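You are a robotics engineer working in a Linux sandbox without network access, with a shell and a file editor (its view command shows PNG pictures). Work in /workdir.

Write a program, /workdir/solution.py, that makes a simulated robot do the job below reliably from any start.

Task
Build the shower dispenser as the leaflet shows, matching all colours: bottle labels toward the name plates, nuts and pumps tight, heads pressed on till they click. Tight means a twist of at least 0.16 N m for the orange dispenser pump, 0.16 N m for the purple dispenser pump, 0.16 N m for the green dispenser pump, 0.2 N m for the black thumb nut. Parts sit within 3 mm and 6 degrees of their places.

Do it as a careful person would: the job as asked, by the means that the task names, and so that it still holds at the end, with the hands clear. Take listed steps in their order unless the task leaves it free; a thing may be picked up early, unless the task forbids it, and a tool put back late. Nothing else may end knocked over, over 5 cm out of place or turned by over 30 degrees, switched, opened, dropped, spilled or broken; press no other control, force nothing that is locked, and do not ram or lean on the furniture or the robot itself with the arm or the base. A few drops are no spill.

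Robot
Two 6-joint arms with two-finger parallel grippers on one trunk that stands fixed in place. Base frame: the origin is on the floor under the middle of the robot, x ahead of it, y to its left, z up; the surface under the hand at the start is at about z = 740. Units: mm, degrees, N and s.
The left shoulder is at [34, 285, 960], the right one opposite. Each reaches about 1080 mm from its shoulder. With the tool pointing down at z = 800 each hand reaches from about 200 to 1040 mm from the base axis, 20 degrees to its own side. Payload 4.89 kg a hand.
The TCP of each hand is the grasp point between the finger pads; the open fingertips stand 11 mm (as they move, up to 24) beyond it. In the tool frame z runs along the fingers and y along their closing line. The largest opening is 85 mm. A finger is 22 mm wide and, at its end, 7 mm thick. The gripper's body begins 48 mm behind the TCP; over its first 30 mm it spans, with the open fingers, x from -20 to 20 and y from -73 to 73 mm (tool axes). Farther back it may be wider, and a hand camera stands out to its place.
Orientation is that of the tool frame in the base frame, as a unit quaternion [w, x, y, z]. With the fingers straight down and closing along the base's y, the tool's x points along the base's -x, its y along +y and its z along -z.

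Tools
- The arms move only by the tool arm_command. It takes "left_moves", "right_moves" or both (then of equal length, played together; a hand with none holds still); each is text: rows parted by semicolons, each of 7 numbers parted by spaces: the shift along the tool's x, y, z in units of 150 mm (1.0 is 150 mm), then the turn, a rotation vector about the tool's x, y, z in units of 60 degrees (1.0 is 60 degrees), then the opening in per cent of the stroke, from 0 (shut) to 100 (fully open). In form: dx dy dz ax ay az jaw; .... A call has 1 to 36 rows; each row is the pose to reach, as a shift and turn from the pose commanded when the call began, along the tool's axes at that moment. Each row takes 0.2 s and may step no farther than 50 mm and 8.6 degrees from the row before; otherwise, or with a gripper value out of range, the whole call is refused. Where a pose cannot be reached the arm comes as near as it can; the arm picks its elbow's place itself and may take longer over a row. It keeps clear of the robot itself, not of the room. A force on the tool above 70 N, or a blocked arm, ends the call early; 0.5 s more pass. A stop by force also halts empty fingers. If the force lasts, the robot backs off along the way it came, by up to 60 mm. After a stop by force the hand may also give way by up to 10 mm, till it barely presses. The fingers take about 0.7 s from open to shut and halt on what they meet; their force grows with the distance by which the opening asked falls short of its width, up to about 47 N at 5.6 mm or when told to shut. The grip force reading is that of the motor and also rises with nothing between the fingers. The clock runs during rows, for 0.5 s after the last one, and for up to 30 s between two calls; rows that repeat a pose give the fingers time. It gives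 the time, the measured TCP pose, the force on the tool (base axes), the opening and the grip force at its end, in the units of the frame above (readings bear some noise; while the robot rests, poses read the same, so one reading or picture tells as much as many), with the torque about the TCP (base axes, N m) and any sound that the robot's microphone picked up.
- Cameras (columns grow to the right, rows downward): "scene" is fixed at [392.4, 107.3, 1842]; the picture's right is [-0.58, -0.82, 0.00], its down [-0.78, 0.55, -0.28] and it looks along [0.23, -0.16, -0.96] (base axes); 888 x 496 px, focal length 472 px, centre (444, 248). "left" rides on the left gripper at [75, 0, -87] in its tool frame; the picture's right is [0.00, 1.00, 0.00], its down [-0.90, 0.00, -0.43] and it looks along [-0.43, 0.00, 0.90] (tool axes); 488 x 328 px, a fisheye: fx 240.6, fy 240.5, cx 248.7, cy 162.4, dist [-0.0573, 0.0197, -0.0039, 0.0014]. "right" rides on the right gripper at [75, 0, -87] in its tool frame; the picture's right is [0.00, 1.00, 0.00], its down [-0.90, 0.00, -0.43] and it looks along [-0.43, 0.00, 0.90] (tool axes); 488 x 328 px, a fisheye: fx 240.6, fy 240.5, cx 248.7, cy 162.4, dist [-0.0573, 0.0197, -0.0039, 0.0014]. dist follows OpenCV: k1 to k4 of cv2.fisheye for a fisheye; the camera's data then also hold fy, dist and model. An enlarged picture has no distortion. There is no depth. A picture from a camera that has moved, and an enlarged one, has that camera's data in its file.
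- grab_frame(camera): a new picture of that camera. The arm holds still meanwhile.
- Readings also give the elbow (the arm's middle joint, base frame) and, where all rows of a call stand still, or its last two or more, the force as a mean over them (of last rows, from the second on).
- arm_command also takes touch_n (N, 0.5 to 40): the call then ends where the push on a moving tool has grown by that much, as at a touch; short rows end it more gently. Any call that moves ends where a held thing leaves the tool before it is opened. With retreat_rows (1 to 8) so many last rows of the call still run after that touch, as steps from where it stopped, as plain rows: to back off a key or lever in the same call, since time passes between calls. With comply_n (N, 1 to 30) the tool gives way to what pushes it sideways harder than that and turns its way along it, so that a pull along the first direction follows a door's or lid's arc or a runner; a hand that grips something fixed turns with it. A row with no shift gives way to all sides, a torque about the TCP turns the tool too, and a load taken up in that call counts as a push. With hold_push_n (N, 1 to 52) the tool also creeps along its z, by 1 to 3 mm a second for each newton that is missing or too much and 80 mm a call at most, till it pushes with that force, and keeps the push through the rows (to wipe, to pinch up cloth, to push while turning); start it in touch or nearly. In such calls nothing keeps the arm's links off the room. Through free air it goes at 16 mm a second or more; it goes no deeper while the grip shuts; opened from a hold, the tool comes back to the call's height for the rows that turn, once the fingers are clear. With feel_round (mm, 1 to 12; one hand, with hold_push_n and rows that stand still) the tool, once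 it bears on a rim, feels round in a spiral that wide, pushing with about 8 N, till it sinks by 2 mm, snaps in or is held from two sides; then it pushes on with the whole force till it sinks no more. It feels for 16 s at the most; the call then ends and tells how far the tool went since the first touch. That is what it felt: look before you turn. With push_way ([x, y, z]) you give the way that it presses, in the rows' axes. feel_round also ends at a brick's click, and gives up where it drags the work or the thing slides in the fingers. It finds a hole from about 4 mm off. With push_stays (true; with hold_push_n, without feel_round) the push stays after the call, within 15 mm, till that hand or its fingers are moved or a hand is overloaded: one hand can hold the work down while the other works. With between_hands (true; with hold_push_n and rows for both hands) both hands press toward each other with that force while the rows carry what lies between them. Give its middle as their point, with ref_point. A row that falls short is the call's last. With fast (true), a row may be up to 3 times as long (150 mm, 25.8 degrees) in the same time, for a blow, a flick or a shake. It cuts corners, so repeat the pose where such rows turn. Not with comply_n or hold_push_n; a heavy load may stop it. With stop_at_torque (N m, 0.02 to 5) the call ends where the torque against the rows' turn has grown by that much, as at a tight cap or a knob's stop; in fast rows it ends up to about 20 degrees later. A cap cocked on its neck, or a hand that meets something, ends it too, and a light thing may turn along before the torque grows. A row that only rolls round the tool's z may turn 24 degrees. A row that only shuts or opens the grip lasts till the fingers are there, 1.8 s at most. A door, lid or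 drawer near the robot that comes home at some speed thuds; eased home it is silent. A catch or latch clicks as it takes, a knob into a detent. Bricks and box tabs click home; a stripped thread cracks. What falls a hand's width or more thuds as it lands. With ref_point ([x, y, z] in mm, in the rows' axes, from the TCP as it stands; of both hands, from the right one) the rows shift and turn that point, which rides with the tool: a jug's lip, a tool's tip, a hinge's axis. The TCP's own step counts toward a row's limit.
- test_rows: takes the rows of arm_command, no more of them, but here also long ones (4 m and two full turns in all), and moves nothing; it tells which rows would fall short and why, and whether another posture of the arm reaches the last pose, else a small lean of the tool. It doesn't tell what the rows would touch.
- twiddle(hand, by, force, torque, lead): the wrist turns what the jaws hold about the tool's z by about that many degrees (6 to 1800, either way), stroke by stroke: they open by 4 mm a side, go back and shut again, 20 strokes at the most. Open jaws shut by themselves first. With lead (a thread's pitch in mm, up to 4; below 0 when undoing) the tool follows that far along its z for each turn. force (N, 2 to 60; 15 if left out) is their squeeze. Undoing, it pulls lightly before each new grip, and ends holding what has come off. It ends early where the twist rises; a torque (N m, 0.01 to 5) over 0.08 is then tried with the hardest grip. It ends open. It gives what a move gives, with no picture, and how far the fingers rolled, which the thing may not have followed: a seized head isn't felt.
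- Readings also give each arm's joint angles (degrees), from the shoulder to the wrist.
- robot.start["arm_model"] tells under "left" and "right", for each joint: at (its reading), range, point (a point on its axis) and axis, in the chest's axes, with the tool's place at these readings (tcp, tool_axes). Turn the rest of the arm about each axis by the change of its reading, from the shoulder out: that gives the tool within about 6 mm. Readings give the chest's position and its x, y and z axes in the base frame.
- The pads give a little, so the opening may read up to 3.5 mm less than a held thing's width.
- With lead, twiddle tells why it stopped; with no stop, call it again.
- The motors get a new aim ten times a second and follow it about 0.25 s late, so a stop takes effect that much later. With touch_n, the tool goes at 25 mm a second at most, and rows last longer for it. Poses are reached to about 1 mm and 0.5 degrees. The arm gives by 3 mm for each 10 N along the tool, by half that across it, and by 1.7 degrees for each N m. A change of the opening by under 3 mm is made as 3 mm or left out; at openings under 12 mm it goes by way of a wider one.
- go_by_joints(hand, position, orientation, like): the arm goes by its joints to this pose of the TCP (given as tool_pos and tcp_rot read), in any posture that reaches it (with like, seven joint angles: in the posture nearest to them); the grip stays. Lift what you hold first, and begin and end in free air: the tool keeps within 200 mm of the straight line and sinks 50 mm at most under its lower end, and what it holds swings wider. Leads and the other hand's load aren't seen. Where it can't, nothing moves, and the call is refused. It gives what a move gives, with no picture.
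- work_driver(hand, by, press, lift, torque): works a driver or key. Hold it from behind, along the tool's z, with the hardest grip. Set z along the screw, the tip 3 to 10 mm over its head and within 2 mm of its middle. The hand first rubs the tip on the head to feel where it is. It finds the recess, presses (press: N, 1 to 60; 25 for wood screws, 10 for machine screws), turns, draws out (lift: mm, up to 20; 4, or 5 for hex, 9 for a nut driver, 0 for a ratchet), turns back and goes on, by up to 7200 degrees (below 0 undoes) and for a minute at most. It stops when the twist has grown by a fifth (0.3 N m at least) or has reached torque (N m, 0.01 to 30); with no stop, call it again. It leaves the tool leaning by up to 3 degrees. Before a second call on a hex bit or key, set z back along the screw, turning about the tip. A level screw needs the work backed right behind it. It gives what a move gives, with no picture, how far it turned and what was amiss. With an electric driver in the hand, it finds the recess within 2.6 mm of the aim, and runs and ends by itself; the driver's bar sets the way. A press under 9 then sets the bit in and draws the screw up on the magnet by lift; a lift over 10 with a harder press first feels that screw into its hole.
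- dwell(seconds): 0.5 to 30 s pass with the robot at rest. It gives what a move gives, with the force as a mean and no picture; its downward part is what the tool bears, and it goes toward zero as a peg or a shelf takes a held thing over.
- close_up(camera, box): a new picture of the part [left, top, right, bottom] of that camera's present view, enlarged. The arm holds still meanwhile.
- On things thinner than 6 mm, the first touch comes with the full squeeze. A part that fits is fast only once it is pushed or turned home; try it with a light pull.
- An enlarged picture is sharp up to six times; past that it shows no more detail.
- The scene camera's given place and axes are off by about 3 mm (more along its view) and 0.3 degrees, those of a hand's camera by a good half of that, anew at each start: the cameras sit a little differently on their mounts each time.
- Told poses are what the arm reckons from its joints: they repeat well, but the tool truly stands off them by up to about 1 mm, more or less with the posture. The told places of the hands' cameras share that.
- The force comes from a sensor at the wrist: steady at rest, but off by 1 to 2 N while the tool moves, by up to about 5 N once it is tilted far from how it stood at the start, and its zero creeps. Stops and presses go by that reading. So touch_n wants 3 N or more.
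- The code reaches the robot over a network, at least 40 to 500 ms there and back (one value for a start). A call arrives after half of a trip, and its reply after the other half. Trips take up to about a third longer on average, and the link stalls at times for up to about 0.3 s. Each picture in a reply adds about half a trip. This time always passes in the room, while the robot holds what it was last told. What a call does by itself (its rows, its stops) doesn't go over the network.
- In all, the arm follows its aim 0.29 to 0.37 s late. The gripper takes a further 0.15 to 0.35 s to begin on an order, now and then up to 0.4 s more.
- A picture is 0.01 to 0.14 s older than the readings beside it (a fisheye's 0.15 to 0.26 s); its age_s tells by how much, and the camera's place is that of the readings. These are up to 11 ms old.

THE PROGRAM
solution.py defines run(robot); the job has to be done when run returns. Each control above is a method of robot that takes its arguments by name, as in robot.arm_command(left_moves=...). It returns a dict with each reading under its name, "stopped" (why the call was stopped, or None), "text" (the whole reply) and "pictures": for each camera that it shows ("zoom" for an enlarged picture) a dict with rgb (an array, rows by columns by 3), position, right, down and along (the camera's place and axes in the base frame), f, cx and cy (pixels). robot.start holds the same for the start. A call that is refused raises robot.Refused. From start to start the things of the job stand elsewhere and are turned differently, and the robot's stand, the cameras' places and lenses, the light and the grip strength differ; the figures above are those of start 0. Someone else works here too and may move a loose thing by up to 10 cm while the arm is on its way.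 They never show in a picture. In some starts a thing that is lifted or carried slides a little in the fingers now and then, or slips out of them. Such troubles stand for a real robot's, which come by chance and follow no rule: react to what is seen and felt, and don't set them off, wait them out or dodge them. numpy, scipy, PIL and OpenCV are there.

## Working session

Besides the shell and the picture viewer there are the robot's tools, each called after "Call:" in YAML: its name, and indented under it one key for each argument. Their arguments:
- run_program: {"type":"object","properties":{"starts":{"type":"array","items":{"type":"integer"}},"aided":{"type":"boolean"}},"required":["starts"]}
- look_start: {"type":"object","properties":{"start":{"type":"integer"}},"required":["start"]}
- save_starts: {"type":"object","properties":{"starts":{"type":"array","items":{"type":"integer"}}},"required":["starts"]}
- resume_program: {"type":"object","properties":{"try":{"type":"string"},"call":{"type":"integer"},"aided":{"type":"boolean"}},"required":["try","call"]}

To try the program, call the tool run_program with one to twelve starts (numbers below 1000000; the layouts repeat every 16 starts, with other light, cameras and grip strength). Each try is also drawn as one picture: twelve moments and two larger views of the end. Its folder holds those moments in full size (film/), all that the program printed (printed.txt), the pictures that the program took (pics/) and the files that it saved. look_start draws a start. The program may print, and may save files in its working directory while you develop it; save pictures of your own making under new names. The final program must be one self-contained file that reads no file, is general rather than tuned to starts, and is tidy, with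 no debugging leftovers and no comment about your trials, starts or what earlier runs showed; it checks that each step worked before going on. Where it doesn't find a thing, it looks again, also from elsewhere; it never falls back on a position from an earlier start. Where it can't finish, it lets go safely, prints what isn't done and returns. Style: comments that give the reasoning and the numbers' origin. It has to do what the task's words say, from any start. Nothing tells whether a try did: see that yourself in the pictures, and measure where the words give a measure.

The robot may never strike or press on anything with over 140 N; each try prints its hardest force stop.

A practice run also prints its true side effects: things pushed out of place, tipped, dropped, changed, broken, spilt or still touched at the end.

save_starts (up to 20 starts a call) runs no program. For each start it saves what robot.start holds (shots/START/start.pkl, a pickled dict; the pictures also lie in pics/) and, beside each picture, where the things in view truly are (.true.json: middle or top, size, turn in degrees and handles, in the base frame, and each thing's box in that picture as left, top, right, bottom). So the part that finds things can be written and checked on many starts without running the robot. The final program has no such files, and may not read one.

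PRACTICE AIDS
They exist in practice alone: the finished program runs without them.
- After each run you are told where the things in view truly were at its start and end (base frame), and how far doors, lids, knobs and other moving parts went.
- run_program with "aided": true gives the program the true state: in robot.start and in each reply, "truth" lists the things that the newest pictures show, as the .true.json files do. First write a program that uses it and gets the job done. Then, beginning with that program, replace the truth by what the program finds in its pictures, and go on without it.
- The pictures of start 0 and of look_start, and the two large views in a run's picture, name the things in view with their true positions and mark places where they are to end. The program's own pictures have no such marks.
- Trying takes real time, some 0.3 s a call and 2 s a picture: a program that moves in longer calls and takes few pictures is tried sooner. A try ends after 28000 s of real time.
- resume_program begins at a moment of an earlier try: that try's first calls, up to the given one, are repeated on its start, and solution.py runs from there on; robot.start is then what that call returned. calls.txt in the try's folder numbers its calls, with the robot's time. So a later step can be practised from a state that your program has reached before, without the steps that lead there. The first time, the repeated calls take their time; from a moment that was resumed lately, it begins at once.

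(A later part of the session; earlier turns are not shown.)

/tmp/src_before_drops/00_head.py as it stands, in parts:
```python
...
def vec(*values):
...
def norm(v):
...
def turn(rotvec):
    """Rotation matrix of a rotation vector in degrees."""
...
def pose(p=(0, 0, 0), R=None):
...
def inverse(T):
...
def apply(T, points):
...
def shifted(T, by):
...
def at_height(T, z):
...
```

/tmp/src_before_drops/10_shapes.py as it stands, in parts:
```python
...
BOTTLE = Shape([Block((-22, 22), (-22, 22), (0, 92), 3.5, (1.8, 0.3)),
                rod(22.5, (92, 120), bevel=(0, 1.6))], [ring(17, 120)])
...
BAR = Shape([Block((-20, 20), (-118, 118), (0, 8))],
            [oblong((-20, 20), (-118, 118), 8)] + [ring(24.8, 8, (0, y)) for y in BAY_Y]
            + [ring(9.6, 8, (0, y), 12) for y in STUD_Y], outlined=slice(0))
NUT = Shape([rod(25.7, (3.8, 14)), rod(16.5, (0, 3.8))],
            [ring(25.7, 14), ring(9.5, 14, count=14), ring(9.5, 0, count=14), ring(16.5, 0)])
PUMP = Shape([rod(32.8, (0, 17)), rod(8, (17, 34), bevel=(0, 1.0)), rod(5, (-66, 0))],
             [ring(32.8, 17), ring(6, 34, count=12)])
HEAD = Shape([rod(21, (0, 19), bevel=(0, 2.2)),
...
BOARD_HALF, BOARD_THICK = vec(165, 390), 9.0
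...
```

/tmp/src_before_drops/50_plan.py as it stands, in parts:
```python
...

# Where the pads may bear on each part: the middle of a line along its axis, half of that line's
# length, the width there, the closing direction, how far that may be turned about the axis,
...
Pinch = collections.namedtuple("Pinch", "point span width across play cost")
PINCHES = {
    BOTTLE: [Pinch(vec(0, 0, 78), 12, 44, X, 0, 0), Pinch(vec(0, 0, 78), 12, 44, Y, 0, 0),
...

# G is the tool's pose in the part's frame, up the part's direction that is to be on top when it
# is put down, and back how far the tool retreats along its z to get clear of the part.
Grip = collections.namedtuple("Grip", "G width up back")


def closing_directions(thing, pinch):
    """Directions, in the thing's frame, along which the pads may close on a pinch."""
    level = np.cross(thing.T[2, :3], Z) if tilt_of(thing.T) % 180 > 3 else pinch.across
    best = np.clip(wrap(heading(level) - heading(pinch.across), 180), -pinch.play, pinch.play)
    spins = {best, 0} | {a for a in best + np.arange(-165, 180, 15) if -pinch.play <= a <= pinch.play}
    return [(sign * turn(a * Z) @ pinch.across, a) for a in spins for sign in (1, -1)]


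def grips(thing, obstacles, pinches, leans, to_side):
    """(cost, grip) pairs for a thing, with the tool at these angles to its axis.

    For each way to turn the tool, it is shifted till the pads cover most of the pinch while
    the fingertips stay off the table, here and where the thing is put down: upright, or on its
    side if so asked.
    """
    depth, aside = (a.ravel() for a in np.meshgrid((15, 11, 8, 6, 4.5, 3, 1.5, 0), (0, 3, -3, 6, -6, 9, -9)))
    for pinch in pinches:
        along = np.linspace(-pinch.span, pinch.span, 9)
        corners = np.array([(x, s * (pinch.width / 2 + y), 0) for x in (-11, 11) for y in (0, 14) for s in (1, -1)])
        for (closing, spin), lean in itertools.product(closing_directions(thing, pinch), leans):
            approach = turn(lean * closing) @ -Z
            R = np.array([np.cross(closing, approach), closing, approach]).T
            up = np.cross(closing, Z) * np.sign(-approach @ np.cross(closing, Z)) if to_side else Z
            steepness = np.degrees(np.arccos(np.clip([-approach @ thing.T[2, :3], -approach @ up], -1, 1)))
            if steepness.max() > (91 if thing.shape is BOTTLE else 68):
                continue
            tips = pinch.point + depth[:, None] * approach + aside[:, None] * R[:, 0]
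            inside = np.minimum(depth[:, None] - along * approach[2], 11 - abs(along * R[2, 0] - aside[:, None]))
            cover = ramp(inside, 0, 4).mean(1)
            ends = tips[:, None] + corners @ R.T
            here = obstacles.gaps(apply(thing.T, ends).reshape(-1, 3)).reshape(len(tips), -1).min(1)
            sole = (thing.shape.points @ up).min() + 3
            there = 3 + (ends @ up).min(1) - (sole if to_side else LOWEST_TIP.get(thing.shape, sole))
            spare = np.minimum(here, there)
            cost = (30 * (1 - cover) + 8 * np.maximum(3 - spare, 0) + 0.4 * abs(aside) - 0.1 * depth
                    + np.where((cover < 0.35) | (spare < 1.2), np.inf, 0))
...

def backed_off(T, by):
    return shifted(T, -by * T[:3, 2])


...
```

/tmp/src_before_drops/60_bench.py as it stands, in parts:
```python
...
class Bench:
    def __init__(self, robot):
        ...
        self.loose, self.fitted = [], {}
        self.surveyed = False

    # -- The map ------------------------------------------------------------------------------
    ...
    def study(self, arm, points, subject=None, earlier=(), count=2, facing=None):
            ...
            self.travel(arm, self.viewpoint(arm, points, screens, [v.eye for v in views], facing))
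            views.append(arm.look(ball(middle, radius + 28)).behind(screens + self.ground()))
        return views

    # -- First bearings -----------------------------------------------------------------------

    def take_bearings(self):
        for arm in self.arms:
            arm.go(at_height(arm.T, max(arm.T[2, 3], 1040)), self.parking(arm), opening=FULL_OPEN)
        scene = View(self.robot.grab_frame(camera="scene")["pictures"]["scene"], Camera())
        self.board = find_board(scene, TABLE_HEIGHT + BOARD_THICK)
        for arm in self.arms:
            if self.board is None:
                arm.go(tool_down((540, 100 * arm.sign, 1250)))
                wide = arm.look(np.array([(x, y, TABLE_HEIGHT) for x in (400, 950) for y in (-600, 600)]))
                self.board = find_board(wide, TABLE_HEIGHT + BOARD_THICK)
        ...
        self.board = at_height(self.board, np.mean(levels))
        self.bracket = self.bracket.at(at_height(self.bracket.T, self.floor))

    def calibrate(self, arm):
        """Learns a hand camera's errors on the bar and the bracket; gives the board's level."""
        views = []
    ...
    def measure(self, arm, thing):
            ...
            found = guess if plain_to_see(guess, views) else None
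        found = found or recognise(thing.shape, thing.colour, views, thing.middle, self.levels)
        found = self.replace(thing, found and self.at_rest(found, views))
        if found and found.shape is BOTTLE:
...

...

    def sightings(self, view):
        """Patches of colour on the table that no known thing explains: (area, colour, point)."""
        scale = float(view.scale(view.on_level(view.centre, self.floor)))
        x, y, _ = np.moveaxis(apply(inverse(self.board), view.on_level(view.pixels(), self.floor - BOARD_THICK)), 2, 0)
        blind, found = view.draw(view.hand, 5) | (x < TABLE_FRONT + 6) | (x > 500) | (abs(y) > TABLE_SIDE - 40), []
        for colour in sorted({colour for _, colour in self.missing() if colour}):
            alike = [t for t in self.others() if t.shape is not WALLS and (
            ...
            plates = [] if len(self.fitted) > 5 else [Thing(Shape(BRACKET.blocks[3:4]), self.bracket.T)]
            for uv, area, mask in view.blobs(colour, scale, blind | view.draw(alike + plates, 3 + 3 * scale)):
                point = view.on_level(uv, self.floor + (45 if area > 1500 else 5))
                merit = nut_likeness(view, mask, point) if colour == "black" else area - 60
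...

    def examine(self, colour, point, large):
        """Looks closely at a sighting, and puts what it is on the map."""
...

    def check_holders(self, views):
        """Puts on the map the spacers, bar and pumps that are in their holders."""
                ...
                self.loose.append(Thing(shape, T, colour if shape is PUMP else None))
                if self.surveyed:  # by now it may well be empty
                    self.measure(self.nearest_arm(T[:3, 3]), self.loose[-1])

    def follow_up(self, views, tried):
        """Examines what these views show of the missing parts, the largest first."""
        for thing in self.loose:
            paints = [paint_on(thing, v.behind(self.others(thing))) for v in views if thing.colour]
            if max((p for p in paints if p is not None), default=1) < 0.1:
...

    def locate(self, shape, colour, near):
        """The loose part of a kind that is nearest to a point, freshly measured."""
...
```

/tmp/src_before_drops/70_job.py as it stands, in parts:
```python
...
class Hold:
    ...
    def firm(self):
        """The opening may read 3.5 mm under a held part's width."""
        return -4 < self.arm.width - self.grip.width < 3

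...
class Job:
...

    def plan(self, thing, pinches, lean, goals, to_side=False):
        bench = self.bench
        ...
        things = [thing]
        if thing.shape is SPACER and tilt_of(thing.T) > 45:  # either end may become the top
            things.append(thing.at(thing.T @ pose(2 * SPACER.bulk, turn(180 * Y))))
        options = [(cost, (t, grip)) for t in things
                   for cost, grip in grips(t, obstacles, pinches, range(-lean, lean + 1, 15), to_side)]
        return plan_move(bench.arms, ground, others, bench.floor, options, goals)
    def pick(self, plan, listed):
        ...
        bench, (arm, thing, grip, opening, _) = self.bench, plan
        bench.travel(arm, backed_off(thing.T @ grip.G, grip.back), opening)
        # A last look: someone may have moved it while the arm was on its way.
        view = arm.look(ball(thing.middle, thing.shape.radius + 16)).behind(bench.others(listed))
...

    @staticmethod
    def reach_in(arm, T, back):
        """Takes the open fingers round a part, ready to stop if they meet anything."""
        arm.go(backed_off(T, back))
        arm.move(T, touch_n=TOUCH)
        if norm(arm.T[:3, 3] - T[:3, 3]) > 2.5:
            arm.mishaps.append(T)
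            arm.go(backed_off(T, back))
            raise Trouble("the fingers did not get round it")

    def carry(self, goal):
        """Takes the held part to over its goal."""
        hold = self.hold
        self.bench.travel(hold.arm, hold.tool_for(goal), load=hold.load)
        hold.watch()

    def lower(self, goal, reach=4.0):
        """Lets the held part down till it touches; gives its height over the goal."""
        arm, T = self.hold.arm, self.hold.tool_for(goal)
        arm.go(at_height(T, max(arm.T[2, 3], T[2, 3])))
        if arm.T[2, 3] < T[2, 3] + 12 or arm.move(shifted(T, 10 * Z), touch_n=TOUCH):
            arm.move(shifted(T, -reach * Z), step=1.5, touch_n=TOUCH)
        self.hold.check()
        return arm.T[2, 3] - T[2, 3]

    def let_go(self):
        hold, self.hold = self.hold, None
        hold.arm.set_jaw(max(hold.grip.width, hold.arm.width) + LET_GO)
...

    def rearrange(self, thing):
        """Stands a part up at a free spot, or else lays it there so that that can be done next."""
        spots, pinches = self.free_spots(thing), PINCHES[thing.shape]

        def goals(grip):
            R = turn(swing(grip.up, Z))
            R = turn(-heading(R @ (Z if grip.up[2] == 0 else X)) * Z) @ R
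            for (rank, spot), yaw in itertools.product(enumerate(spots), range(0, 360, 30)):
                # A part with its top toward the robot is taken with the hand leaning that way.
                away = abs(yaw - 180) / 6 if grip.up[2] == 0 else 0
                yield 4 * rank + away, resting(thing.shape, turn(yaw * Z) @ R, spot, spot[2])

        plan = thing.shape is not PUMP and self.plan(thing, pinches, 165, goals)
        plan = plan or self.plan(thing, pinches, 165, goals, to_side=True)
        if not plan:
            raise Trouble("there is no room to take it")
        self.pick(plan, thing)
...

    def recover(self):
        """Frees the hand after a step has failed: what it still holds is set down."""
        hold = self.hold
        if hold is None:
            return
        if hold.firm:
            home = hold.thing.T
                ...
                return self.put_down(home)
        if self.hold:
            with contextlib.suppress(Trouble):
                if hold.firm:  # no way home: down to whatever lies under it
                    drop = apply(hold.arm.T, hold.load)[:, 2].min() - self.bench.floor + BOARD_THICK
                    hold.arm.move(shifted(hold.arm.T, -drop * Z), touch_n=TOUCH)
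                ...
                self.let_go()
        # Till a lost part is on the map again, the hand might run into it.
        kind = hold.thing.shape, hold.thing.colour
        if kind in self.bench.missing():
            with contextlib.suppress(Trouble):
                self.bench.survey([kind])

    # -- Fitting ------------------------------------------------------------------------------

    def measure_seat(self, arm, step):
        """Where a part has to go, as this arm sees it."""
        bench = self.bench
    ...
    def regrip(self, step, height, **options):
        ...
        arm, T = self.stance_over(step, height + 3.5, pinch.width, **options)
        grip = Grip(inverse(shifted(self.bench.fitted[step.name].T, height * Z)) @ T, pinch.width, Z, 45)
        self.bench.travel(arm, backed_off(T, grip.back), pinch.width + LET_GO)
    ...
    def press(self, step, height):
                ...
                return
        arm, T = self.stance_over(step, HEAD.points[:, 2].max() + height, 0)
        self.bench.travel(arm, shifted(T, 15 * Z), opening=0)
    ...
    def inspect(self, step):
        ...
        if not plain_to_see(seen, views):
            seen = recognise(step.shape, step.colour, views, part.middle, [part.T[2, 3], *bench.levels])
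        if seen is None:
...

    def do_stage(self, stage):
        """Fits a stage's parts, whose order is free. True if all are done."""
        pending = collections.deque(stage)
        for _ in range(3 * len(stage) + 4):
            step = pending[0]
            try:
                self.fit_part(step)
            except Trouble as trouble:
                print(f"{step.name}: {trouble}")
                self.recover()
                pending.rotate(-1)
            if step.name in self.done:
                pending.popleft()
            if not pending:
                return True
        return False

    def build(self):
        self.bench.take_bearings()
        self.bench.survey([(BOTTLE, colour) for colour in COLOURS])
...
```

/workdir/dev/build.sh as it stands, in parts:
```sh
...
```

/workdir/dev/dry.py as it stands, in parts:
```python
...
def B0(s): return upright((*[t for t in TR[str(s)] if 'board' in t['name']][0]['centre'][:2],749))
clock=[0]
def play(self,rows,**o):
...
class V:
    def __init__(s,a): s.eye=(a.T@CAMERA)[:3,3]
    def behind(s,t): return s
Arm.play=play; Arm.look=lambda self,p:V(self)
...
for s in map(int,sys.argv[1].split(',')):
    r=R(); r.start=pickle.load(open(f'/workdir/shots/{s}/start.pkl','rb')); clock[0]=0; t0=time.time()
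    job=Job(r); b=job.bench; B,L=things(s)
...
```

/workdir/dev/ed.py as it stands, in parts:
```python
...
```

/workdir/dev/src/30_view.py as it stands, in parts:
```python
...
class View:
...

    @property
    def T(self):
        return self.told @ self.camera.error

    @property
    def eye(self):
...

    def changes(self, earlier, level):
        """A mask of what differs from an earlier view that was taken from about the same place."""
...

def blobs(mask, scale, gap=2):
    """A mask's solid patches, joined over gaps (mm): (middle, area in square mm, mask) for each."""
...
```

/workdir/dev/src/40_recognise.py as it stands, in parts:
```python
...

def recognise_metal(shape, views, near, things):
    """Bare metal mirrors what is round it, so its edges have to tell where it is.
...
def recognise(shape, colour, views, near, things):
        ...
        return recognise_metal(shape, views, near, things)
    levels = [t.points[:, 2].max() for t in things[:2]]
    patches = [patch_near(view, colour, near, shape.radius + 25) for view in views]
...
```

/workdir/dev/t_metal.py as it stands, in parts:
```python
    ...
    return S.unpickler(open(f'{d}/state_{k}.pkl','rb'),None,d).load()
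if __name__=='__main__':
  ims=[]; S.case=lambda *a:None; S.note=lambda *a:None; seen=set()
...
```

```bash
cd /workdir/dev; cat > /tmp/e.py <<'E'
from ed import *
cut('30_view.py','    def changes(self, earlier, level):','def blobs(','''    def changes(self, earlier):
        """A mask of what differs from an earlier view of the same fixed camera."""
        rise = self.tone(1) - earlier.tone(1)
        return np.abs(rise - np.median(rise, (0, 1))).max(2) > 0.07  # the exposure varies


''')
cut('40_recognise.py','def recognise_metal(','    levels = [t.points','''def recognise_metal(shape, views, near, things, hint):
    """Bare metal mirrors what is round it, so its edges have to tell where it is.

    A gleam or a shadow can pass for an edge. A fit that is misled by one tends to hover or to
    sink into something, or it leaves part of the gleam outside.
    """
    step, bare, obstacles = 4.0 if shape is BAR else 2.5, [view.behind([]) for view in views], Obstacles(things)

    def agreement(guess):
        return overlap(guess, *hint) if hint else 0.5

    def in_sight(guess):
        return sum(len(edges(guess, v)[0]) for v in views) / max(sum(len(edges(guess, v)[0]) for v in bare), 1)

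    def merit(guess):
        gap = obstacles.gaps(apply(guess.T, shape.skin), 5.0).min()
        gleam = np.mean([gleam_on(guess, view) for view in views])
        return support(guess, views) + gleam + 0.3 * in_sight(guess) + 0.5 * agreement(guess) - 0.04 * abs(gap)

    slid = [best_shift(Thing(shape, pose(near - R @ shape.bulk, R)), bare, places - near, step)
            for R, places in ways_to_lie(shape, near, things, step)]
    slid.sort(key=lambda s: -s[1] - 0.4 * agreement(s[0]))
    guesses = [fit(guess, views, ways, step * vec(1, 0.8, 0.6, 0.5, 0.4, 0.3))
               for guess, _ in slid[:25] for ways in (ON_TABLE, FREE)]
    guesses = [g for g in guesses if in_sight(g) > 0.5 and agreement(g) > 0.12 and plain_to_see(g, views)]
    return max(guesses, key=merit, default=None)


def recognise(shape, colour, views, near, things, hint=None):
    """The pose of a part near a point, from two or more views, or None.

    things are what it may lie on, the board and the table first. A hint is further views, and
    a patch in each that the part should cover.
    """
    if colour is None:
        return recognise_metal(shape, views, near, things, hint)
''')
sub('60_bench.py',
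'''        self.surveyed = False
''','''        self.scene_camera = Camera()
        self.notes = []  # overviews and maps from before the first and the latest pick
''',
'''    @property
    def levels(self):
        return self.floor, self.floor - BOARD_THICK

''','',
'.behind(screens + self.ground())','.behind(screens, self.ground())',
'''        return views

    # -- First''','''        return views

    def overview(self):
        """The scene camera's picture, with the arms out of its way."""
        for arm in self.arms:
            self.park(arm)
        return View(self.robot.grab_frame(camera="scene")["pictures"]["scene"], self.scene_camera)

    def take_note(self):
        """Keeps a record of how things stand, to tell later where a lost part has gone."""
        self.notes[1:] = [(self.overview(), self.others())]

    # -- First''',
'''        scene = View(self.robot.grab_frame(camera="scene")["pictures"]["scene"], Camera())
        self.board = find_board(scene, TABLE_HEIGHT + BOARD_THICK)
''','''        scene = self.overview()
        self.board = in_scene = find_board(scene, TABLE_HEIGHT + BOARD_THICK)
''',
'''        self.bracket = self.bracket.at(at_height(self.bracket.T, self.floor))
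''','''        self.bracket = self.bracket.at(at_height(self.bracket.T, self.floor))
        if in_scene is not None:
            self.scene_camera.error = inverse(scene.told) @ self.board @ inverse(in_scene) @ scene.told
''',
'''        found = found or recognise(thing.shape, thing.colour, views, thing.middle, self.levels)
''','''        found = found or recognise(thing.shape, thing.colour, views, thing.middle, self.ground() + self.others(thing))
''',
'''            for uv, area, mask in view.blobs(colour, scale, blind | view.draw(alike + plates, 3 + 3 * scale)):
''','''            unexplained = (view.paint(colour, scale) > 0.5) & ~view.draw(alike + plates, 3 + 3 * scale)
            for uv, area, mask in blobs(unexplained & self.table_in(view), scale):
''',
'''        x, y, _ = np.moveaxis(apply(inverse(self.board), view.on_level(view.pixels(), self.floor - BOARD_THICK)), 2, 0)
        blind, found = view.draw(view.hand, 5) | (x < TABLE_FRONT + 6) | (x > 500) | (abs(y) > TABLE_SIDE - 40), []
''','''        found = []
''',
'''    def sightings(self, view):''','''    def table_in(self, view):
        """A mask of the table, short of its edges and the walls' shadows."""
        x, y, _ = np.moveaxis(apply(inverse(self.board), view.on_level(view.pixels(), self.floor - BOARD_THICK)), 2, 0)
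        return (x > TABLE_FRONT + 6) & (x < 500) & (abs(y) < TABLE_SIDE - 40) & ~view.draw(view.hand, 5)

    def sightings(self, view):''',
'''                if self.surveyed:  # by now''','''                if self.notes:  # by now''',
'v.behind(self.others(thing))) for','v.behind(self.others(thing))) for')
cut('60_bench.py','    def examine(self','    def check_holders','''    def examine(self, kinds, point, radius, hint=None):
        """Looks closely at a sighting, and puts it on the map if it is one of these kinds."""
        try:
            views = self.study(self.nearest_arm(point), ball(point, radius))
        except Trouble as trouble:
            return print("passing over a sighting:", trouble)
        for shape, colour in kinds:
            thing = recognise(shape, colour, views, point, self.ground() + self.others(), hint)
            if thing and all(norm(thing.middle - t.middle) > 12 for t in [*self.loose, *self.fitted.values()]):
                return self.loose.append(self.at_rest(thing, views))

''')
cut('60_bench.py','    def follow_up(self','    def locate','''    def follow_colours(self, views):
        """Examines what these views show of the missing parts, the largest first."""
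        for thing in self.loose:
            paints = [paint_on(thing, v.behind(self.others(thing))) for v in views if thing.colour]
            if max((p for p in paints if p is not None), default=1) < 0.1:
                self.replace(thing, None)
        tried = []
        while True:
            fresh = [s for view in views for s in self.sightings(view)
                     if s[0] > 0 and all(s[1] != colour or norm(s[2] - point) > 25 for colour, point in tried)]
            if not fresh:
                return
            merit, colour, point = max(fresh, key=lambda s: s[0])
            tried.append((colour, point))
            kinds = [(shape, colour) for shape in (BOTTLE, NUT, HEAD, PUMP) if (shape, colour) in self.missing()]
            self.examine(kinds, point, 65 if merit > 1500 else 25)

    def follow_changes(self, kind):
        """Seeks a part where the table looks different than it did, the largest patches first."""
        view, known, tried = self.overview().behind(self.others(), self.ground()), self.others(), []
        scale = float(view.scale(self.board[:3, 3]))
        for earlier, things in self.notes[::-1]:
            explained = [t for these, those in ((things, known), (known, things)) for t in these
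                         if all(u.shape is not t.shape or norm(u.middle - t.middle) > 5 for u in those)]
            changed = view.changes(earlier) & self.table_in(view) & ~view.draw(explained, 2)
            for uv, area, mask in sorted(blobs(changed, scale, 8), key=lambda b: -b[1])[:4]:
                point = view.eye + view.ray(uv) * (np.median(view.depth[mask]) - 8)
                if kind in self.missing() and area > 150 and all(norm(point - p) > 25 for p in tried):
                    tried.append(point)
                    close = np.linalg.norm(view.pixels() - uv, axis=2) < (kind[0].radius + 30) * scale
                    self.examine([kind], point, kind[0].radius + 8, ([view], [changed & close]))

    def survey(self, wanted):
        """Looks the table over; goes on in further ways while a wanted kind is missing."""
        views = [self.wide_view(arm, stance) for arm in self.arms[::-1] for stance in SURVEY_POSES]
        self.check_holders(views)
        self.follow_colours(views)
        for kind in wanted:
            if self.notes and kind in self.missing():
                self.follow_changes(kind)
        for stance, arm in itertools.product(FURTHER_POSES, self.arms[::-1]):
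            if any(colour and (shape, colour) in self.missing() for shape, colour in wanted):
                self.follow_colours([self.wide_view(arm, stance)])

''')
sub('70_job.py',
'''        bench.travel(arm, backed_off(thing.T @ grip.G, grip.back), opening)
''','''        bench.take_note()
        bench.travel(arm, backed_off(thing.T @ grip.G, grip.back), opening)
''',
'[part.T[2, 3], *bench.levels])','bench.ground() + bench.others(part))',
'''    def recover(self):
        """Frees the hand after a step has failed: what it still holds is set down."""
        hold = self.hold
        if hold is None:
            return
''','''    def recover(self, step):
        """Frees the hand after a step has failed: what it still holds is set down."""
        bench, hold = self.bench, self.hold
        if hold is None:
            return
        if step.name in bench.fitted:
            with contextlib.suppress(Trouble):
                self.let_go()
            return
''',
'- self.bench.floor + BOARD_THICK','- bench.floor + BOARD_THICK',
'''        # Till a lost part is on the map again, the hand might run into it.
        kind = hold.thing.shape, hold.thing.colour
        if kind in self.bench.missing():
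            with contextlib.suppress(Trouble):
                self.bench.survey([kind])
''','''        # Till a lost part is on the map again, the hand might run into it.
        kind, seat = (step.shape, step.colour), bench.bracket.T @ step.seat
        if kind in bench.missing() and norm((last_held - seat)[:2, 3]) < 25:
            bench.fitted[step.name] = Thing(step.shape, seat, step.colour)
            with contextlib.suppress(Trouble):
                self.inspect(step)
        if kind in bench.missing():
            with contextlib.suppress(Trouble):
                bench.survey([kind])
''',
'''        if self.hold:
            with contextlib.suppress(Trouble):
                if hold.firm:''','''        last_held = hold.arm.T @ hold.part
        if self.hold:
            with contextlib.suppress(Trouble):
                if hold.firm:''',
'self.recover()','self.recover(step)')
E
PYTHONPATH=. python3 /tmp/e.py; grep -n "FEEL" ../runs/012_*/dev.txt | cut -c9-140 | head -40
```

```text
012_start32/dev.txt:777: 828   2163 FEEL (0.0 0.0) touch 7.4 end 5.4 rest (-0.9 1.2) 17s 
012_start32/dev.txt:786: 835   2188 FEEL (0.9 0.4) touch 8.6 end 6.3 rest (-1.0 1.2) 17s 
012_start32/dev.txt:793: 840   2211 FEEL (-1.6 1.2) touch 9.4 end 6.3 rest (0.5 1.5) 17s 
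012_start32/dev.txt:801: 846   2235 FEEL (-0.2 -1.5) touch 7.3 end 6.3 rest (2.9 -1.2) 17s 
012_start32/dev.txt:865: 905   2373 FEEL (0.0 0.0) touch 8.0 end 6.9 rest (-2.4 -3.8) 12s 
012_start32/dev.txt:873: 911   2392 FEEL (-0.3 0.9) touch 8.2 end 6.6 rest (-1.8 -3.8) 12s 
012_start32/dev.txt:881: 917   2417 FEEL (-1.3 -1.5) touch 8.1 end 6.3 rest (-2.4 -0.5) 17s 
012_start32/dev.txt:890: 924   2442 FEEL (1.5 -0.3) touch 8.3 end 6.4 rest (0.3 -2.2) 17s 
012_start35/dev.txt:586: 609   1970 FEEL (0.0 0.0) touch 6.7 end 6.5 rest (-3.5 -3.3) 18s 
012_start35/dev.txt:595: 616   1998 FEEL (1.0 -0.3) touch 6.6 end 5.8 rest (-0.5 -0.6) 18s 
012_start35/dev.txt:604: 623   2026 FEEL (-0.5 1.9) touch 8.9 end 6.0 rest (-0.9 -0.1) 18s 
012_start35/dev.txt:613: 630   2053 FEEL (-1.1 -1.0) touch 8.7 end 5.8 rest (1.5 -2.0) 18s 
012_start35/dev.txt:657: 672   2172 FEEL (0.0 0.0) touch 6.7 end 5.9 rest (-0.3 1.3) 18s 
012_start35/dev.txt:666: 679   2200 FEEL (-0.7 -0.7) touch 7.0 end 5.8 rest (-2.3 -1.5) 18s 
012_start35/dev.txt:675: 686   2227 FEEL (2.0 -0.4) touch 8.3 end 5.7 rest (2.1 -1.3) 18s 
012_start35/dev.txt:684: 693   2254 FEEL (-0.5 1.4) touch 9.0 end 6.1 rest (1.7 -3.5) 18s 
012_start38/dev.txt:607: 668   2196 FEEL (0.0 0.0) touch 6.9 end 5.8 rest (-2.4 -0.4) 18s 
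012_start38/dev.txt:616: 675   2224 FEEL (-0.1 1.0) touch 7.6 end 5.6 rest (-0.7 1.8) 18s 
012_start38/dev.txt:625: 682   2253 FEEL (-1.6 -1.2) touch 8.0 end 6.0 rest (-3.2 0.0) 18s 
012_start38/dev.txt:634: 689   2281 FEEL (1.4 -0.6) touch 8.2 end 5.8 rest (1.9 1.4) 18s 
012_start38/dev.txt:682: 734   2411 FEEL (0.0 0.0) touch 7.3 end 6.0 rest (-1.6 0.8) 18s 
012_start38/dev.txt:691: 741   2440 FEEL (-0.5 -0.9) touch 8.3 end 5.8 rest (-1.4 -0.6) 18s 
012_start38/dev.txt:698: 746   2463 FEEL (2.0 -0.0) touch 8.4 end 6.3 rest (1.4 2.4) 16s 
012_start38/dev.txt:706: 752   2490 FEEL (-0.7 1.3) touch 8.4 end 5.9 rest (2.0 0.3) 18s 
012_start41/dev.txt:278: 744   2092 FEEL (0.0 0.0) touch 7.9 end 4.4 rest (-3.0 -0.4) 17s 
012_start41/dev.txt:283: 749   2115 FEEL (0.1 1.0) touch 7.7 end 4.0 rest (-2.0 0.4) 17s 
012_start41/dev.txt:288: 756   2142 FEEL (-1.8 -0.9) touch 7.1 end 4.4 rest (-1.5 1.4) 17s 
012_start41/dev.txt:293: 763   2166 FEEL (1.3 -0.8) touch 9.0 end 4.5 rest (-0.3 -2.4) 16s 
012_start41/dev.txt:327: 823   2303 FEEL (0.0 0.0) touch 6.2 end 5.7 rest (-3.4 -2.9) 8s 
012_start41/dev.txt:332: 829   2327 FEEL (-0.3 -1.0) touch 7.4 end 4.1 rest (-0.5 0.8) 17s 
012_start41/dev.txt:337: 836   2354 FEEL (1.9 0.5) touch 9.1 end 4.1 rest (0.4 1.0) 17s 
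012_start41/dev.txt:342: 843   2380 FEEL (-1.1 1.1) touch 8.9 end 4.0 rest (1.6 -0.6) 17s 
```

```bash
cd /workdir/dev; cat > /tmp/e.py <<'E'
from ed import *
cut('70_job.py','''    @staticmethod
    def push(''','''        arm, T = self.stance_over(step, HEAD''','''    @staticmethod
    def push(arm, forces, stir=0.0):
        """Presses down harder and harder, stirring by so many mm; True as soon as it clicks."""
        arm.heard = ""
        for force in forces:
            rows = [(shifted(arm.T, stir * turn(a * Z) @ X), arm.jaw) for a in range(0, 420, 60)]
            arm.play(rows + [(arm.T, arm.jaw)], hold_push_n=force, push_way=(-arm.T[2, :3]).tolist())
            if "snap" in arm.heard:
                return True
        return False

    def press(self, step, height):
        """Presses a head on till it clicks.

        The grip keeps it straight till it sticks on its stem, which takes 20 N. The grip slides
        at about 30 N, so the rest is for the shut fingertips.
        """
        if self.hold:
            arm, seated = self.hold.arm, self.hold.tool_for(self.bench.fitted[step.name].T)
            clicked = self.push(arm, [16])
            if not clicked and (arm.T - seated)[2, 3] > STAND_OFF[HEAD] + 0.8:  # on the stem's rim
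                clicked = self.push(arm, (10, 10), stir=1.5)
            clicked = clicked or self.push(arm, (21, 26))
            self.let_go()
            if clicked:
                return
''')
cut('70_job.py','''    def do_stage(''','''    def build(''','''    def do_stage(self, stage):
        """Fits a stage's parts, whose order is free. True if all are done."""
        pending, troubles = collections.deque(stage), collections.Counter()
        for _ in range(6 * len(stage) + 6):
            step = pending[0]
            try:
                self.fit_part(step)
            except Trouble as trouble:
                print(f"{step.name}: {trouble}")
                self.recover(step)
                troubles[step.name] += 1
                pending.rotate(-1)
            if step.name in self.done or troubles[step.name] > 6:
                pending = collections.deque(other for other in pending if other is not step)
            if not pending:
                break
        return all(step.name in self.done for step in stage)

''')
E
PYTHONPATH=. python3 /tmp/e.py; sed -i 's/def behind(s,t)/def behind(s,*t)/' dry.py; ./build.sh; for d in ../runs/012_*; do grep -h "  truth" $d/dev.txt | cut -c20-; done | sort -u | awk '{print}' | sed 's/\[.*\]//' | cut -c1-80
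```

```text
2169 ../solution.py
 black thumb nut  31.0 53 rel (-172.4 112.0 2.7)
 black thumb nut  -117.0 0 rel (-103.9 -308.7 7.3)
 black thumb nut  117.0 0 rel (-96.5 -233.1 7.1)
 black thumb nut  96.0 0 rel (-95.5 -233.1 7.1)
 black thumb nut  161.0 180 rel (-88.7 175.2 7.3)
 black thumb nut  139.0 0 rel (-44.6 -198.1 7.7)
 black thumb nut  90.0 0 rel (-43.0 222.1 7.3)
 black thumb nut  -1.0 0 rel (12.1 -245.9 7.3)
 black thumb nut  -7.0 0 rel (-83.2 -348.1 6.7)
 black thumb nut  169.0 180 rel (16.3 -217.1 7.7)
 black thumb nut  140.0 180 rel (77.2 206.6 7.1)
 black thumb nut  -16.0 0 rel (35.9 218.2 7.1)
 black thumb nut  -115.0 0 rel (44.2 -103.8 115.1)
 black thumb nut  -169.0 0 rel (51.3 -244.7 7.1)
 black thumb nut  -174.0 0 rel (52.3 -244.7 7.1)
 black thumb nut  -15.0 0 rel (91.9 214.3 7.1)
 black thumb nut  142.0 0 rel (44.3 104.3 114.7)
 dispenser lock bar  -91.0 0 rel (-94.1 0.9 16.1)
 dispenser lock bar  -90.0 0 rel (-96.9 0.1 16.1)
 dispenser lock bar  -89.0 0 rel (-96.5 -0.1 16.7)
 dispenser lock bar  -90.0 163 rel (-6.0 -1.8 10.1)
 dispenser lock bar  -90.0 0 rel (-94.8 -0.2 15.8)
 dispenser lock bar  -91.0 0 rel (-94.8 -0.2 15.8)
 dispenser lock bar  -90.0 53 rel (33.9 -1.2 117.1)
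 dispenser spacer tube  -101.0 16 rel (-11.5 226.0 59.3)
 dispenser spacer tube  -89.0 0 rel (-7.5 221.0 47.3)
 dispenser spacer tube  -90.0 0 rel (-0.9 310.2 47.1)
 dispenser spacer tube  -90.0 0 rel (0.7 310.0 47.3)
 dispenser spacer tube  -90.0 0 rel (0.5 310.2 47.3)
 dispenser spacer tube  -58.0 0 rel (7.5 155.2 47.1)
 dispenser spacer tube  -53.0 0 rel (8.6 153.2 47.1)
 dispenser spacer tube  -108.0 69 rel (22.4 95.2 24.3)
 dispenser spacer tube  -156.0 0 rel (44.7 -105.3 52.1)
 dispenser spacer tube  -55.0 0 rel (0.1 229.8 47.1)
 dispenser spacer tube  -80.0 0 rel (0.1 229.8 47.1)
 dispenser spacer tube  -69.0 0 rel (-0.3 308.9 47.7)
 dispenser spacer tube  -90.0 0 rel (0.1 309.8 47.1)
 dispenser spacer tube  -48.0 0 rel (-0.0 230.1 47.3)
 dispenser spacer tube  8.0 0 rel (-0.0 230.1 47.3)
 dispenser spacer tube  -90.0 0 rel (-0.1 310.1 47.3)
 dispenser spacer tube  -26.0 90 rel (52.3 276.7 7.1)
 dispenser spacer tube  -17.0 90 rel (-89.5 192.0 7.0)
 dispenser spacer tube  -86.0 90 rel (-67.5 283.1 7.5)
 dispenser spacer tube  -97.0 72 rel (-59.3 97.1 22.0)
 dispenser spacer tube  -144.0 0 rel (44.2 -103.8 52.1)
 dispenser spacer tube  -61.0 0 rel (45.4 -105.2 52.7)
 dispenser spacer tube  15.0 90 rel (51.8 262.3 7.1)
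 dispenser spacer tube  -78.0 0 rel (0.5 229.7 46.8)
 dispenser spacer tube  -90.0 0 rel (-0.7 310.2 47.0)
 dispenser spacer tube  -90.0 0 rel (0.6 309.7 46.8)
 dispenser spacer tube  -90.0 0 rel (-1.4 310.1 46.7)
 dispenser spacer tube  -142.0 0 rel (7.1 175.2 46.7)
 dispenser spacer tube  -125.0 0 rel (25.4 160.7 46.8)
 dispenser spacer tube  -165.0 96 rel (29.1 153.2 11.7)
 dispenser spacer tube  -158.0 0 rel (45.3 -103.9 52.5)
 green dispenser bottle  98.0 90 rel (275.7 379.3 12.8)
 green dispenser bottle  0.0 72 rel (-60.9 72.2 39.3)
 green dispenser pump  158.0 90 rel (70.6 -154.3 17.1)
 green dispenser pump  -84.0 0 rel (108.3 -214.2 60.7)
 green dispenser pump  -64.0 0 rel (44.9 -57.7 102.7)
 green pump head  -160.0 90 rel (71.4 -148.2 9.7)
 green pump head  -158.0 180 rel (91.2 -527.9 0.3)
 orange dispenser bottle  -73.0 0 rel (23.7 72.2 82.0)
 orange dispenser pump  -100.0 0 rel (108.2 -279.3 60.3)
 orange dispenser pump  -115.0 128 rel (85.0 -90.4 32.8)
 orange pump head  -36.0 90 rel (-12.2 -26.0 9.3)
 orange pump head  -68.0 90 rel (29.3 -238.8 9.1)
 purple dispenser bottle  -32.0 90 rel (-40.9 -32.9 30.1)
 purple dispenser bottle  -32.0 90 rel (-40.9 -33.9 30.1)
 purple dispenser bottle  -147.0 0 rel (12.6 157.9 60.7)
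 purple dispenser bottle  2.0 90 rel (-33.3 281.0 21.7)
 purple dispenser bottle  167.0 90 rel (69.9 504.1 13.3)
 purple dispenser bottle  2.0 90 rel (142.4 193.6 22.3)
 purple dispenser pump  173.0 90 rel (-250.2 -283.9 -732.2)
 purple dispenser pump  -21.0 90 rel (-14.7 -267.1 17.7)
 purple dispenser pump  -95.0 0 rel (109.2 -345.9 60.3)
 purple pump head  67.0 180 rel (-92.7 -212.8 9.3)
 purple pump head  -88.0 180 rel (-109.9 -6.9 9.1)
 purple pump head  132.0 180 rel (-95.0 42.1 9.1)
 purple pump head  -88.0 0 rel (-74.9 8.1 9.1)
 purple pump head  125.0 90 rel (-53.9 -9.8 9.1)
```

```bash
cd /workdir/dev; cat > /tmp/e.py <<'E'
from ed import *
cut('50_plan.py','# Where the pads may bear on each part','PINCHES = {','''# Where the pads may bear on each part: the middle of a line along an axis, half of that line's
# length, the width there, the closing direction, how far that may be turned about the axis, a
# cost, that axis, and how far under the width the opening may read.
# A bottle's flat faces square it to the hand, so they come before its neck. A head that lies on
# its side can only be stood up by its back and the tip of its nozzle.
Pinch = collections.namedtuple("Pinch", "point span width across play cost axis give", defaults=(Z, 4.0))
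''')
cut('50_plan.py','# G is the tool','def backed_off','''# G is the tool's pose in the part's frame, up the part's direction that is to be on top when it
# is put down, and back how far the tool retreats along its z to get clear of the part.
Grip = collections.namedtuple("Grip", "G width give up back")
UPRIGHT, ON_ITS_SIDE, AS_IT_LIES = range(3)  # how a part is put down


def rough_pinches(thing):
    """Wherever two flat pads would hold a thing as it lies, if it may settle between them."""
    points, up = skin(thing.shape.blocks, 2), thing.T[2, :3]
    level = [turn(a * Z) @ X @ thing.T[:3, :3] for a in range(0, 180, 15)]
    for across in level + [v for v in (X, Y, Z, unit(np.cross(up, Z))) if abs(v @ up) < 0.7 < norm(v)]:
        along = unit(np.cross(up, across))
        for offset in range(-96, 97, 12):
            band = points[abs((points - thing.shape.bulk) @ along - offset) < 11]
            if len(band) > 50:
                depths = band @ across
                a, b = (band[abs(depths - end) < 0.8].mean(0) for end in (depths.min(), depths.max()))
                width, skew = np.ptp(depths), norm(np.cross(b - a, across))
                if 7 < width < 65 and skew < 18:
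                    yield Pinch((a + b) / 2, 3, width, across, 0, 2 * skew + abs(offset) / 4,
                                np.cross(across, along), width - 3)


def closing_directions(thing, pinch):
    """Directions, in the thing's frame, along which the pads may close on a pinch."""
    up, beside = thing.T[2, :3], np.cross(pinch.axis, pinch.across)
    level = heading((up @ beside, -up @ pinch.across)) if abs(up @ pinch.axis) < 0.998 else 0
    best = np.clip(wrap(level, 180), -pinch.play, pinch.play)
    spins = {best, 0} | {a for a in best + np.arange(-165, 180, 15) if -pinch.play <= a <= pinch.play}
    return [(sign * turn(a * pinch.axis) @ pinch.across, a) for a in spins for sign in (1, -1)]


def grips(thing, obstacles, pinches, leans, lay):
    """(cost, grip) pairs for a thing, with the tool at these angles to the pinches' axes.

    For each way to turn the tool, it is shifted till the pads cover most of the pinch while
    the fingertips stay off the table, here and where the thing is put down.
    """
    depth, aside = (a.ravel() for a in np.meshgrid((15, 11, 8, 6, 4.5, 3, 1.5, 0), (0, 3, -3, 6, -6, 9, -9)))
    for pinch in pinches:
        along = np.linspace(-pinch.span, pinch.span, 9)
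        corners = np.array([(x, s * (pinch.width / 2 + y), 0) for x in (-11, 11) for y in (0, 14) for s in (1, -1)])
        for (closing, spin), lean in itertools.product(closing_directions(thing, pinch), leans):
            approach = turn(lean * closing) @ -pinch.axis
            R = np.array([np.cross(closing, approach), closing, approach]).T
            side = np.cross(closing, Z)
            up = {UPRIGHT: Z, ON_ITS_SIDE: side * np.sign(-approach @ side), AS_IT_LIES: thing.T[2, :3]}[lay]
            steepness = np.degrees(np.arccos(np.clip([-approach @ thing.T[2, :3], -approach @ up], -1, 1)))
            if steepness.max() > (91 if thing.shape is BOTTLE else 68):
                continue
            tips = pinch.point + depth[:, None] * approach + aside[:, None] * R[:, 0]
            inside = np.minimum(depth[:, None] - along * (approach @ pinch.axis),
                                11 - abs(along * (R[:, 0] @ pinch.axis) - aside[:, None]))
            cover = ramp(inside, 0, 4).mean(1)
            ends = tips[:, None] + corners @ R.T
            here = obstacles.gaps(apply(thing.T, ends).reshape(-1, 3)).reshape(len(tips), -1).min(1)
            sole = (thing.shape.points @ up).min() + 3
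            there = 3 + (ends @ up).min(1) - (LOWEST_TIP.get(thing.shape, sole) if lay == UPRIGHT else sole)
            spare = np.minimum(here, there)
            cost = (30 * (1 - cover) + 8 * np.maximum(3 - spare, 0) + 0.4 * abs(aside) - 0.1 * depth
                    + np.where((cover < 0.35) | (spare < 1.2), np.inf, 0))
            if np.isfinite(cost.min()):
                G = pose(tips[cost.argmin()] - tip_reach(pinch.width) * approach, R)
                local = apply(inverse(G), thing.shape.points)
                back = min(tip_reach(pinch.width) - local[:, 2].min() + 15, 75)
                skew = 0.2 * abs(spin) if pinch.play < 90 else 0
                yield (cost.min() + pinch.cost + skew + (steepness ** 2).sum() / 150 + 6 * (lean != 0),
                       Grip(G, pinch.width, pinch.give, up, back))


''')
sub('70_job.py',
'return -4 < self.arm.width','return -self.grip.give < self.arm.width',
'goals, to_side=False):','goals, lay=UPRIGHT):',
'if thing.shape is SPACER and tilt_of(thing.T) > 45:','if thing.shape is SPACER and tilt_of(thing.T) > 45 and lay == UPRIGHT:',
'15), to_side)]','15), lay)]',
'@ T, pinch.width, Z, 45)','@ T, pinch.width, pinch.give, Z, 45)')
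cut('70_job.py','    def rearrange(','''        if not plan:
            raise Trouble("there is no room''','''    def rearrange(self, thing):
        """Takes a part to a free spot: stood up, or else laid so that that can be done next."""
        spots, pinches = self.free_spots(thing), PINCHES[thing.shape]

        def goals(grip):
            R, lying = turn(swing(grip.up, Z)), abs(grip.up[2]) < 0.8
            R = turn(-heading(R @ (Z if lying else X)) * Z) @ R
            for (rank, spot), yaw in itertools.product(enumerate(spots), range(0, 360, 30)):
                # A part with its top toward the robot is taken with the hand leaning that way.
                yield 4 * rank + lying * abs(yaw - 180) / 6, resting(thing.shape, turn(yaw * Z) @ R, spot, spot[2])

        plan = thing.shape is not PUMP and self.plan(thing, pinches, 165, goals)
        plan = plan or thing.shape is not BAR and self.plan(thing, pinches, 165, goals, ON_ITS_SIDE)
        plan = plan or self.plan(thing, rough_pinches(thing), 60, goals, AS_IT_LIES)
''')
E
PYTHONPATH=. python3 /tmp/e.py; ./build.sh
cat > mc.py <<'E'
"""Monte Carlo of the planner on dropped parts. usage: mc.py KIND first last"""
import sys,json,pickle,time,numpy as np
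sys.path.insert(0,'/workdir')
import solution as S
from solution import *
from data import shape_of
src=open('/workdir/dev/dry.py').read(); exec(src[src.index('TR=json'):src.index('clock=[0]')])
NAME={BOTTLE:'bottle',SPACER:'spacer',BAR:'bar',NUT:'nut',PUMP:'pump',HEAD:'head'}
def flat(shape,rng):
    if shape is BOTTLE: return turn(90*Y)@turn(90*rng.integers(4)*Z) if rng.random()<.85 else np.eye(3)
    if shape is SPACER: return turn(90*Y) if rng.random()<.9 else np.eye(3)
    if shape is BAR: return np.eye(3)
    if shape is NUT: return [np.eye(3),turn(180*Y),turn(90*Y),turn(36*Y)][rng.choice(4,p=[.4,.45,.1,.05])]
    if shape is PUMP: return turn(90*Y) if rng.random()<.7 else turn(78*Y)
    return [np.eye(3),turn(180*Y),turn(90*Y)@turn(74*rng.choice([-1,1])*Z)][rng.choice(3,p=[.15,.35,.5])]
def setup(shape,k):
    rng=np.random.default_rng(k); s=int(rng.integers(16))
    r=R(); r.start=pickle.load(open(f'/workdir/shots/{s}/start.pkl','rb'))
    job=Job(r); b=job.bench
    import io,contextlib
    with contextlib.redirect_stdout(io.StringIO()): B,L=things(s)
    b.board=B; b.bracket=Thing(BRACKET,B@pose(BRACKET_AT)); b.loose=L
    b.leaflet=Thing(LEAFLET_ROOM,B@upright((260,0,-9))@pose(R=LEAFLET_LEAN))
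    steps=[x for st in stages(COLOURS) for x in st]; i=rng.choice([j for j,x in enumerate(steps) if x.shape is shape])
    for x in steps[:i+1]:
        c=b.of_kind(x.shape,x.colour); old=c[0] if c else None; b.replace(old,None)
        if x is not steps[i]: b.fitted[x.name]=Thing(x.shape,b.bracket.T@x.seat,x.colour)
    step=steps[i]; seat=(b.bracket.T@step.seat)[:3,3]; a=old.middle if old else seat
    all_=b.ground()+b.others(); ob=Obstacles(b.others()); pts=skin(shape.blocks,3)
    while True:
        p=a+rng.uniform(0.1,1)*(seat-a)+rng.normal(0,15 if shape is BAR else 55,3); q=apply(inverse(B),p)
        if abs(q[0])>160 or abs(q[1])>385: continue
        Rm=turn((rng.normal(0,15) if shape is BAR else rng.uniform(0,360))*Z)@flat(shape,rng)
        T=resting(shape,Rm,p,b.floor); t=Thing(shape,T,step.colour)
        if ob.gaps(apply(T,pts)).min()>0:
            if rng.random()<.35:
                d=turn(rng.uniform(0,360)*Z)@X
                for _ in range(60):
                    if ob.gaps(apply(shifted(T,d),pts)).min()<=0: break
                    T=shifted(T,d)
                if abs(apply(inverse(B),T[:3,3]))[0]>160: continue
            return job,step,t.at(T)
        if shape in(NUT,HEAD) or (shape is not BAR and rng.random()<.6): continue
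        h=relief(all_,p,shape.radius+5); long=Rm@(Y if shape is BAR else Z)
        if abs(long[2])>.5: continue
        axes=[unit(np.cross(long,Z))]+[long]*(shape is BAR); best=None
        for ang in itertools.product(range(-40,41,4),repeat=len(axes)):
            Q=Rm
            for x,ax in zip(ang,axes): Q=turn(x*ax)@Q
            w=(pts-shape.bulk)@Q.T; z=(h((p+w)[None])[0]-w[:,2]).max()
            if best is None or z<best[0]: best=z,Q
        if best[0]<b.floor+50: return job,step,t.at(pose(vec(*p[:2],best[0]+.3)-best[1]@shape.bulk,best[1]))
class Stop(Exception): pass
def trial(shape,k):
    job,step,t=setup(shape,k); b=job.bench; b.loose.append(t); chain=[]; rng=np.random.default_rng(k)
    head=f'{k:3d} rel {np.round(apply(inverse(b.board),t.middle))} tilt {tilt_of(t.T):.0f} axis {heading(t.T[:3,1 if shape is BAR else 2]):.0f}:'
    cur=[t]; b.locate=lambda *a:cur[0]
    def seat(arm,step): raise Stop
    job.measure_seat=seat
    def pick(plan,listed): b.replace(listed,None); job.p=plan
    def put(goal):
        p=job.p; rough=p.grip.give!=4; lean=norm(yaw_and_lean(p.thing.T@p.grip.G)[1])
        chain.append(('rough' if rough else 'up' if tilt_of(goal)<5 else 'side')+f'(w{p.grip.width:.0f} l{lean:.0f})')
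        Q=goal[:3,:3]
        if rough and 12<tilt_of(goal)<168:
            if shape is BAR: Q=turn(swing(Q[:,2],Z))@Q
            elif shape is NUT and tilt_of(goal)<60: pass
            else: Q=turn(swing(Q[:,2],unit(Q[:,2]*(1,1,0))))@Q
        cur[0]=t.at(resting(shape,Q,apply(goal,shape.bulk),b.floor)); b.loose.append(cur[0])
    job.pick=pick; job.put_down=put
    def drag(thing,plan):
        chain.append('drag'); cur[0]=b.replace(thing,thing.at(shifted(thing.T,plan.way*0.7)))
    job.drag=drag
    t0=time.time(); res='LOOP'
    try:
        for _ in range(5): job.place(step)
    except Stop: res='ok'
    except Trouble as e: res='FAIL'
    return res,head,chain,time.time()-t0
if __name__=='__main__':
  for name in sys.argv[1].split(','):
    shape=getattr(S,name); c=collections.Counter()
    for k in (range(int(sys.argv[2]),int(sys.argv[3])) if len(sys.argv)>3 else map(int,sys.argv[2].split(','))):
        res,head,chain,dt=trial(shape,k); c[res+' '+' '.join(x.split('(')[0] for x in chain)]+=1
        if res!='ok' or len(sys.argv)<4: print(name,res,head,*chain,'%.0fs'%dt,flush=True)
    print(name,dict(c),flush=True)
E
export OMP_NUM_THREADS=1; (timeout 560 python3 mc.py HEAD,NUT,BAR 0 40 > /tmp/m1.txt 2>&1 &) ; timeout 560 python3 mc.py PUMP,SPACER,BOTTLE 0 40 > /tmp/m2.txt 2>&1; sleep 5; cat /tmp/m1.txt /tmp/m2.txt
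```

```text
2190 ../solution.py
HEAD FAIL   5 rel [ 149. -222.    9.] tilt 180 axis 141: 2s
HEAD FAIL  17 rel [ 103. -313.   10.] tilt 90 axis 6: 9s
HEAD FAIL  27 rel [ 115. -260.    9.] tilt 180 axis -76: 3s
HEAD {'ok side up': 17, 'ok up': 6, 'ok rough up': 6, 'ok rough side up': 2, 'FAIL ': 3, 'ok ': 6}
NUT {'ok side up': 21, 'ok ': 8, 'ok up': 8, 'ok rough side up': 1, 'ok rough': 1, 'ok rough up': 1}
PUMP FAIL  16 rel [ 135. -121. -732.] tilt 82 axis 8: 1s
PUMP FAIL  19 rel [ 109. -257.   16.] tilt 90 axis 147: 9s
PUMP FAIL  38 rel [ 131. -226.   17.] tilt 78 axis 14: 3s
PUMP {'ok side': 17, 'ok rough': 11, 'ok ': 9, 'FAIL ': 3}
SPACER FAIL  16 rel [  79.  225. -741.] tilt 90 axis 8: 1s
SPACER FAIL  24 rel [-64.  62.   7.] tilt 90 axis -96: 5s
SPACER {'ok ': 29, 'ok rough': 5, 'ok side': 4, 'FAIL ': 2}
BOTTLE {'ok side up': 4, 'ok up': 34, 'ok rough up': 1, 'ok ': 1}
```

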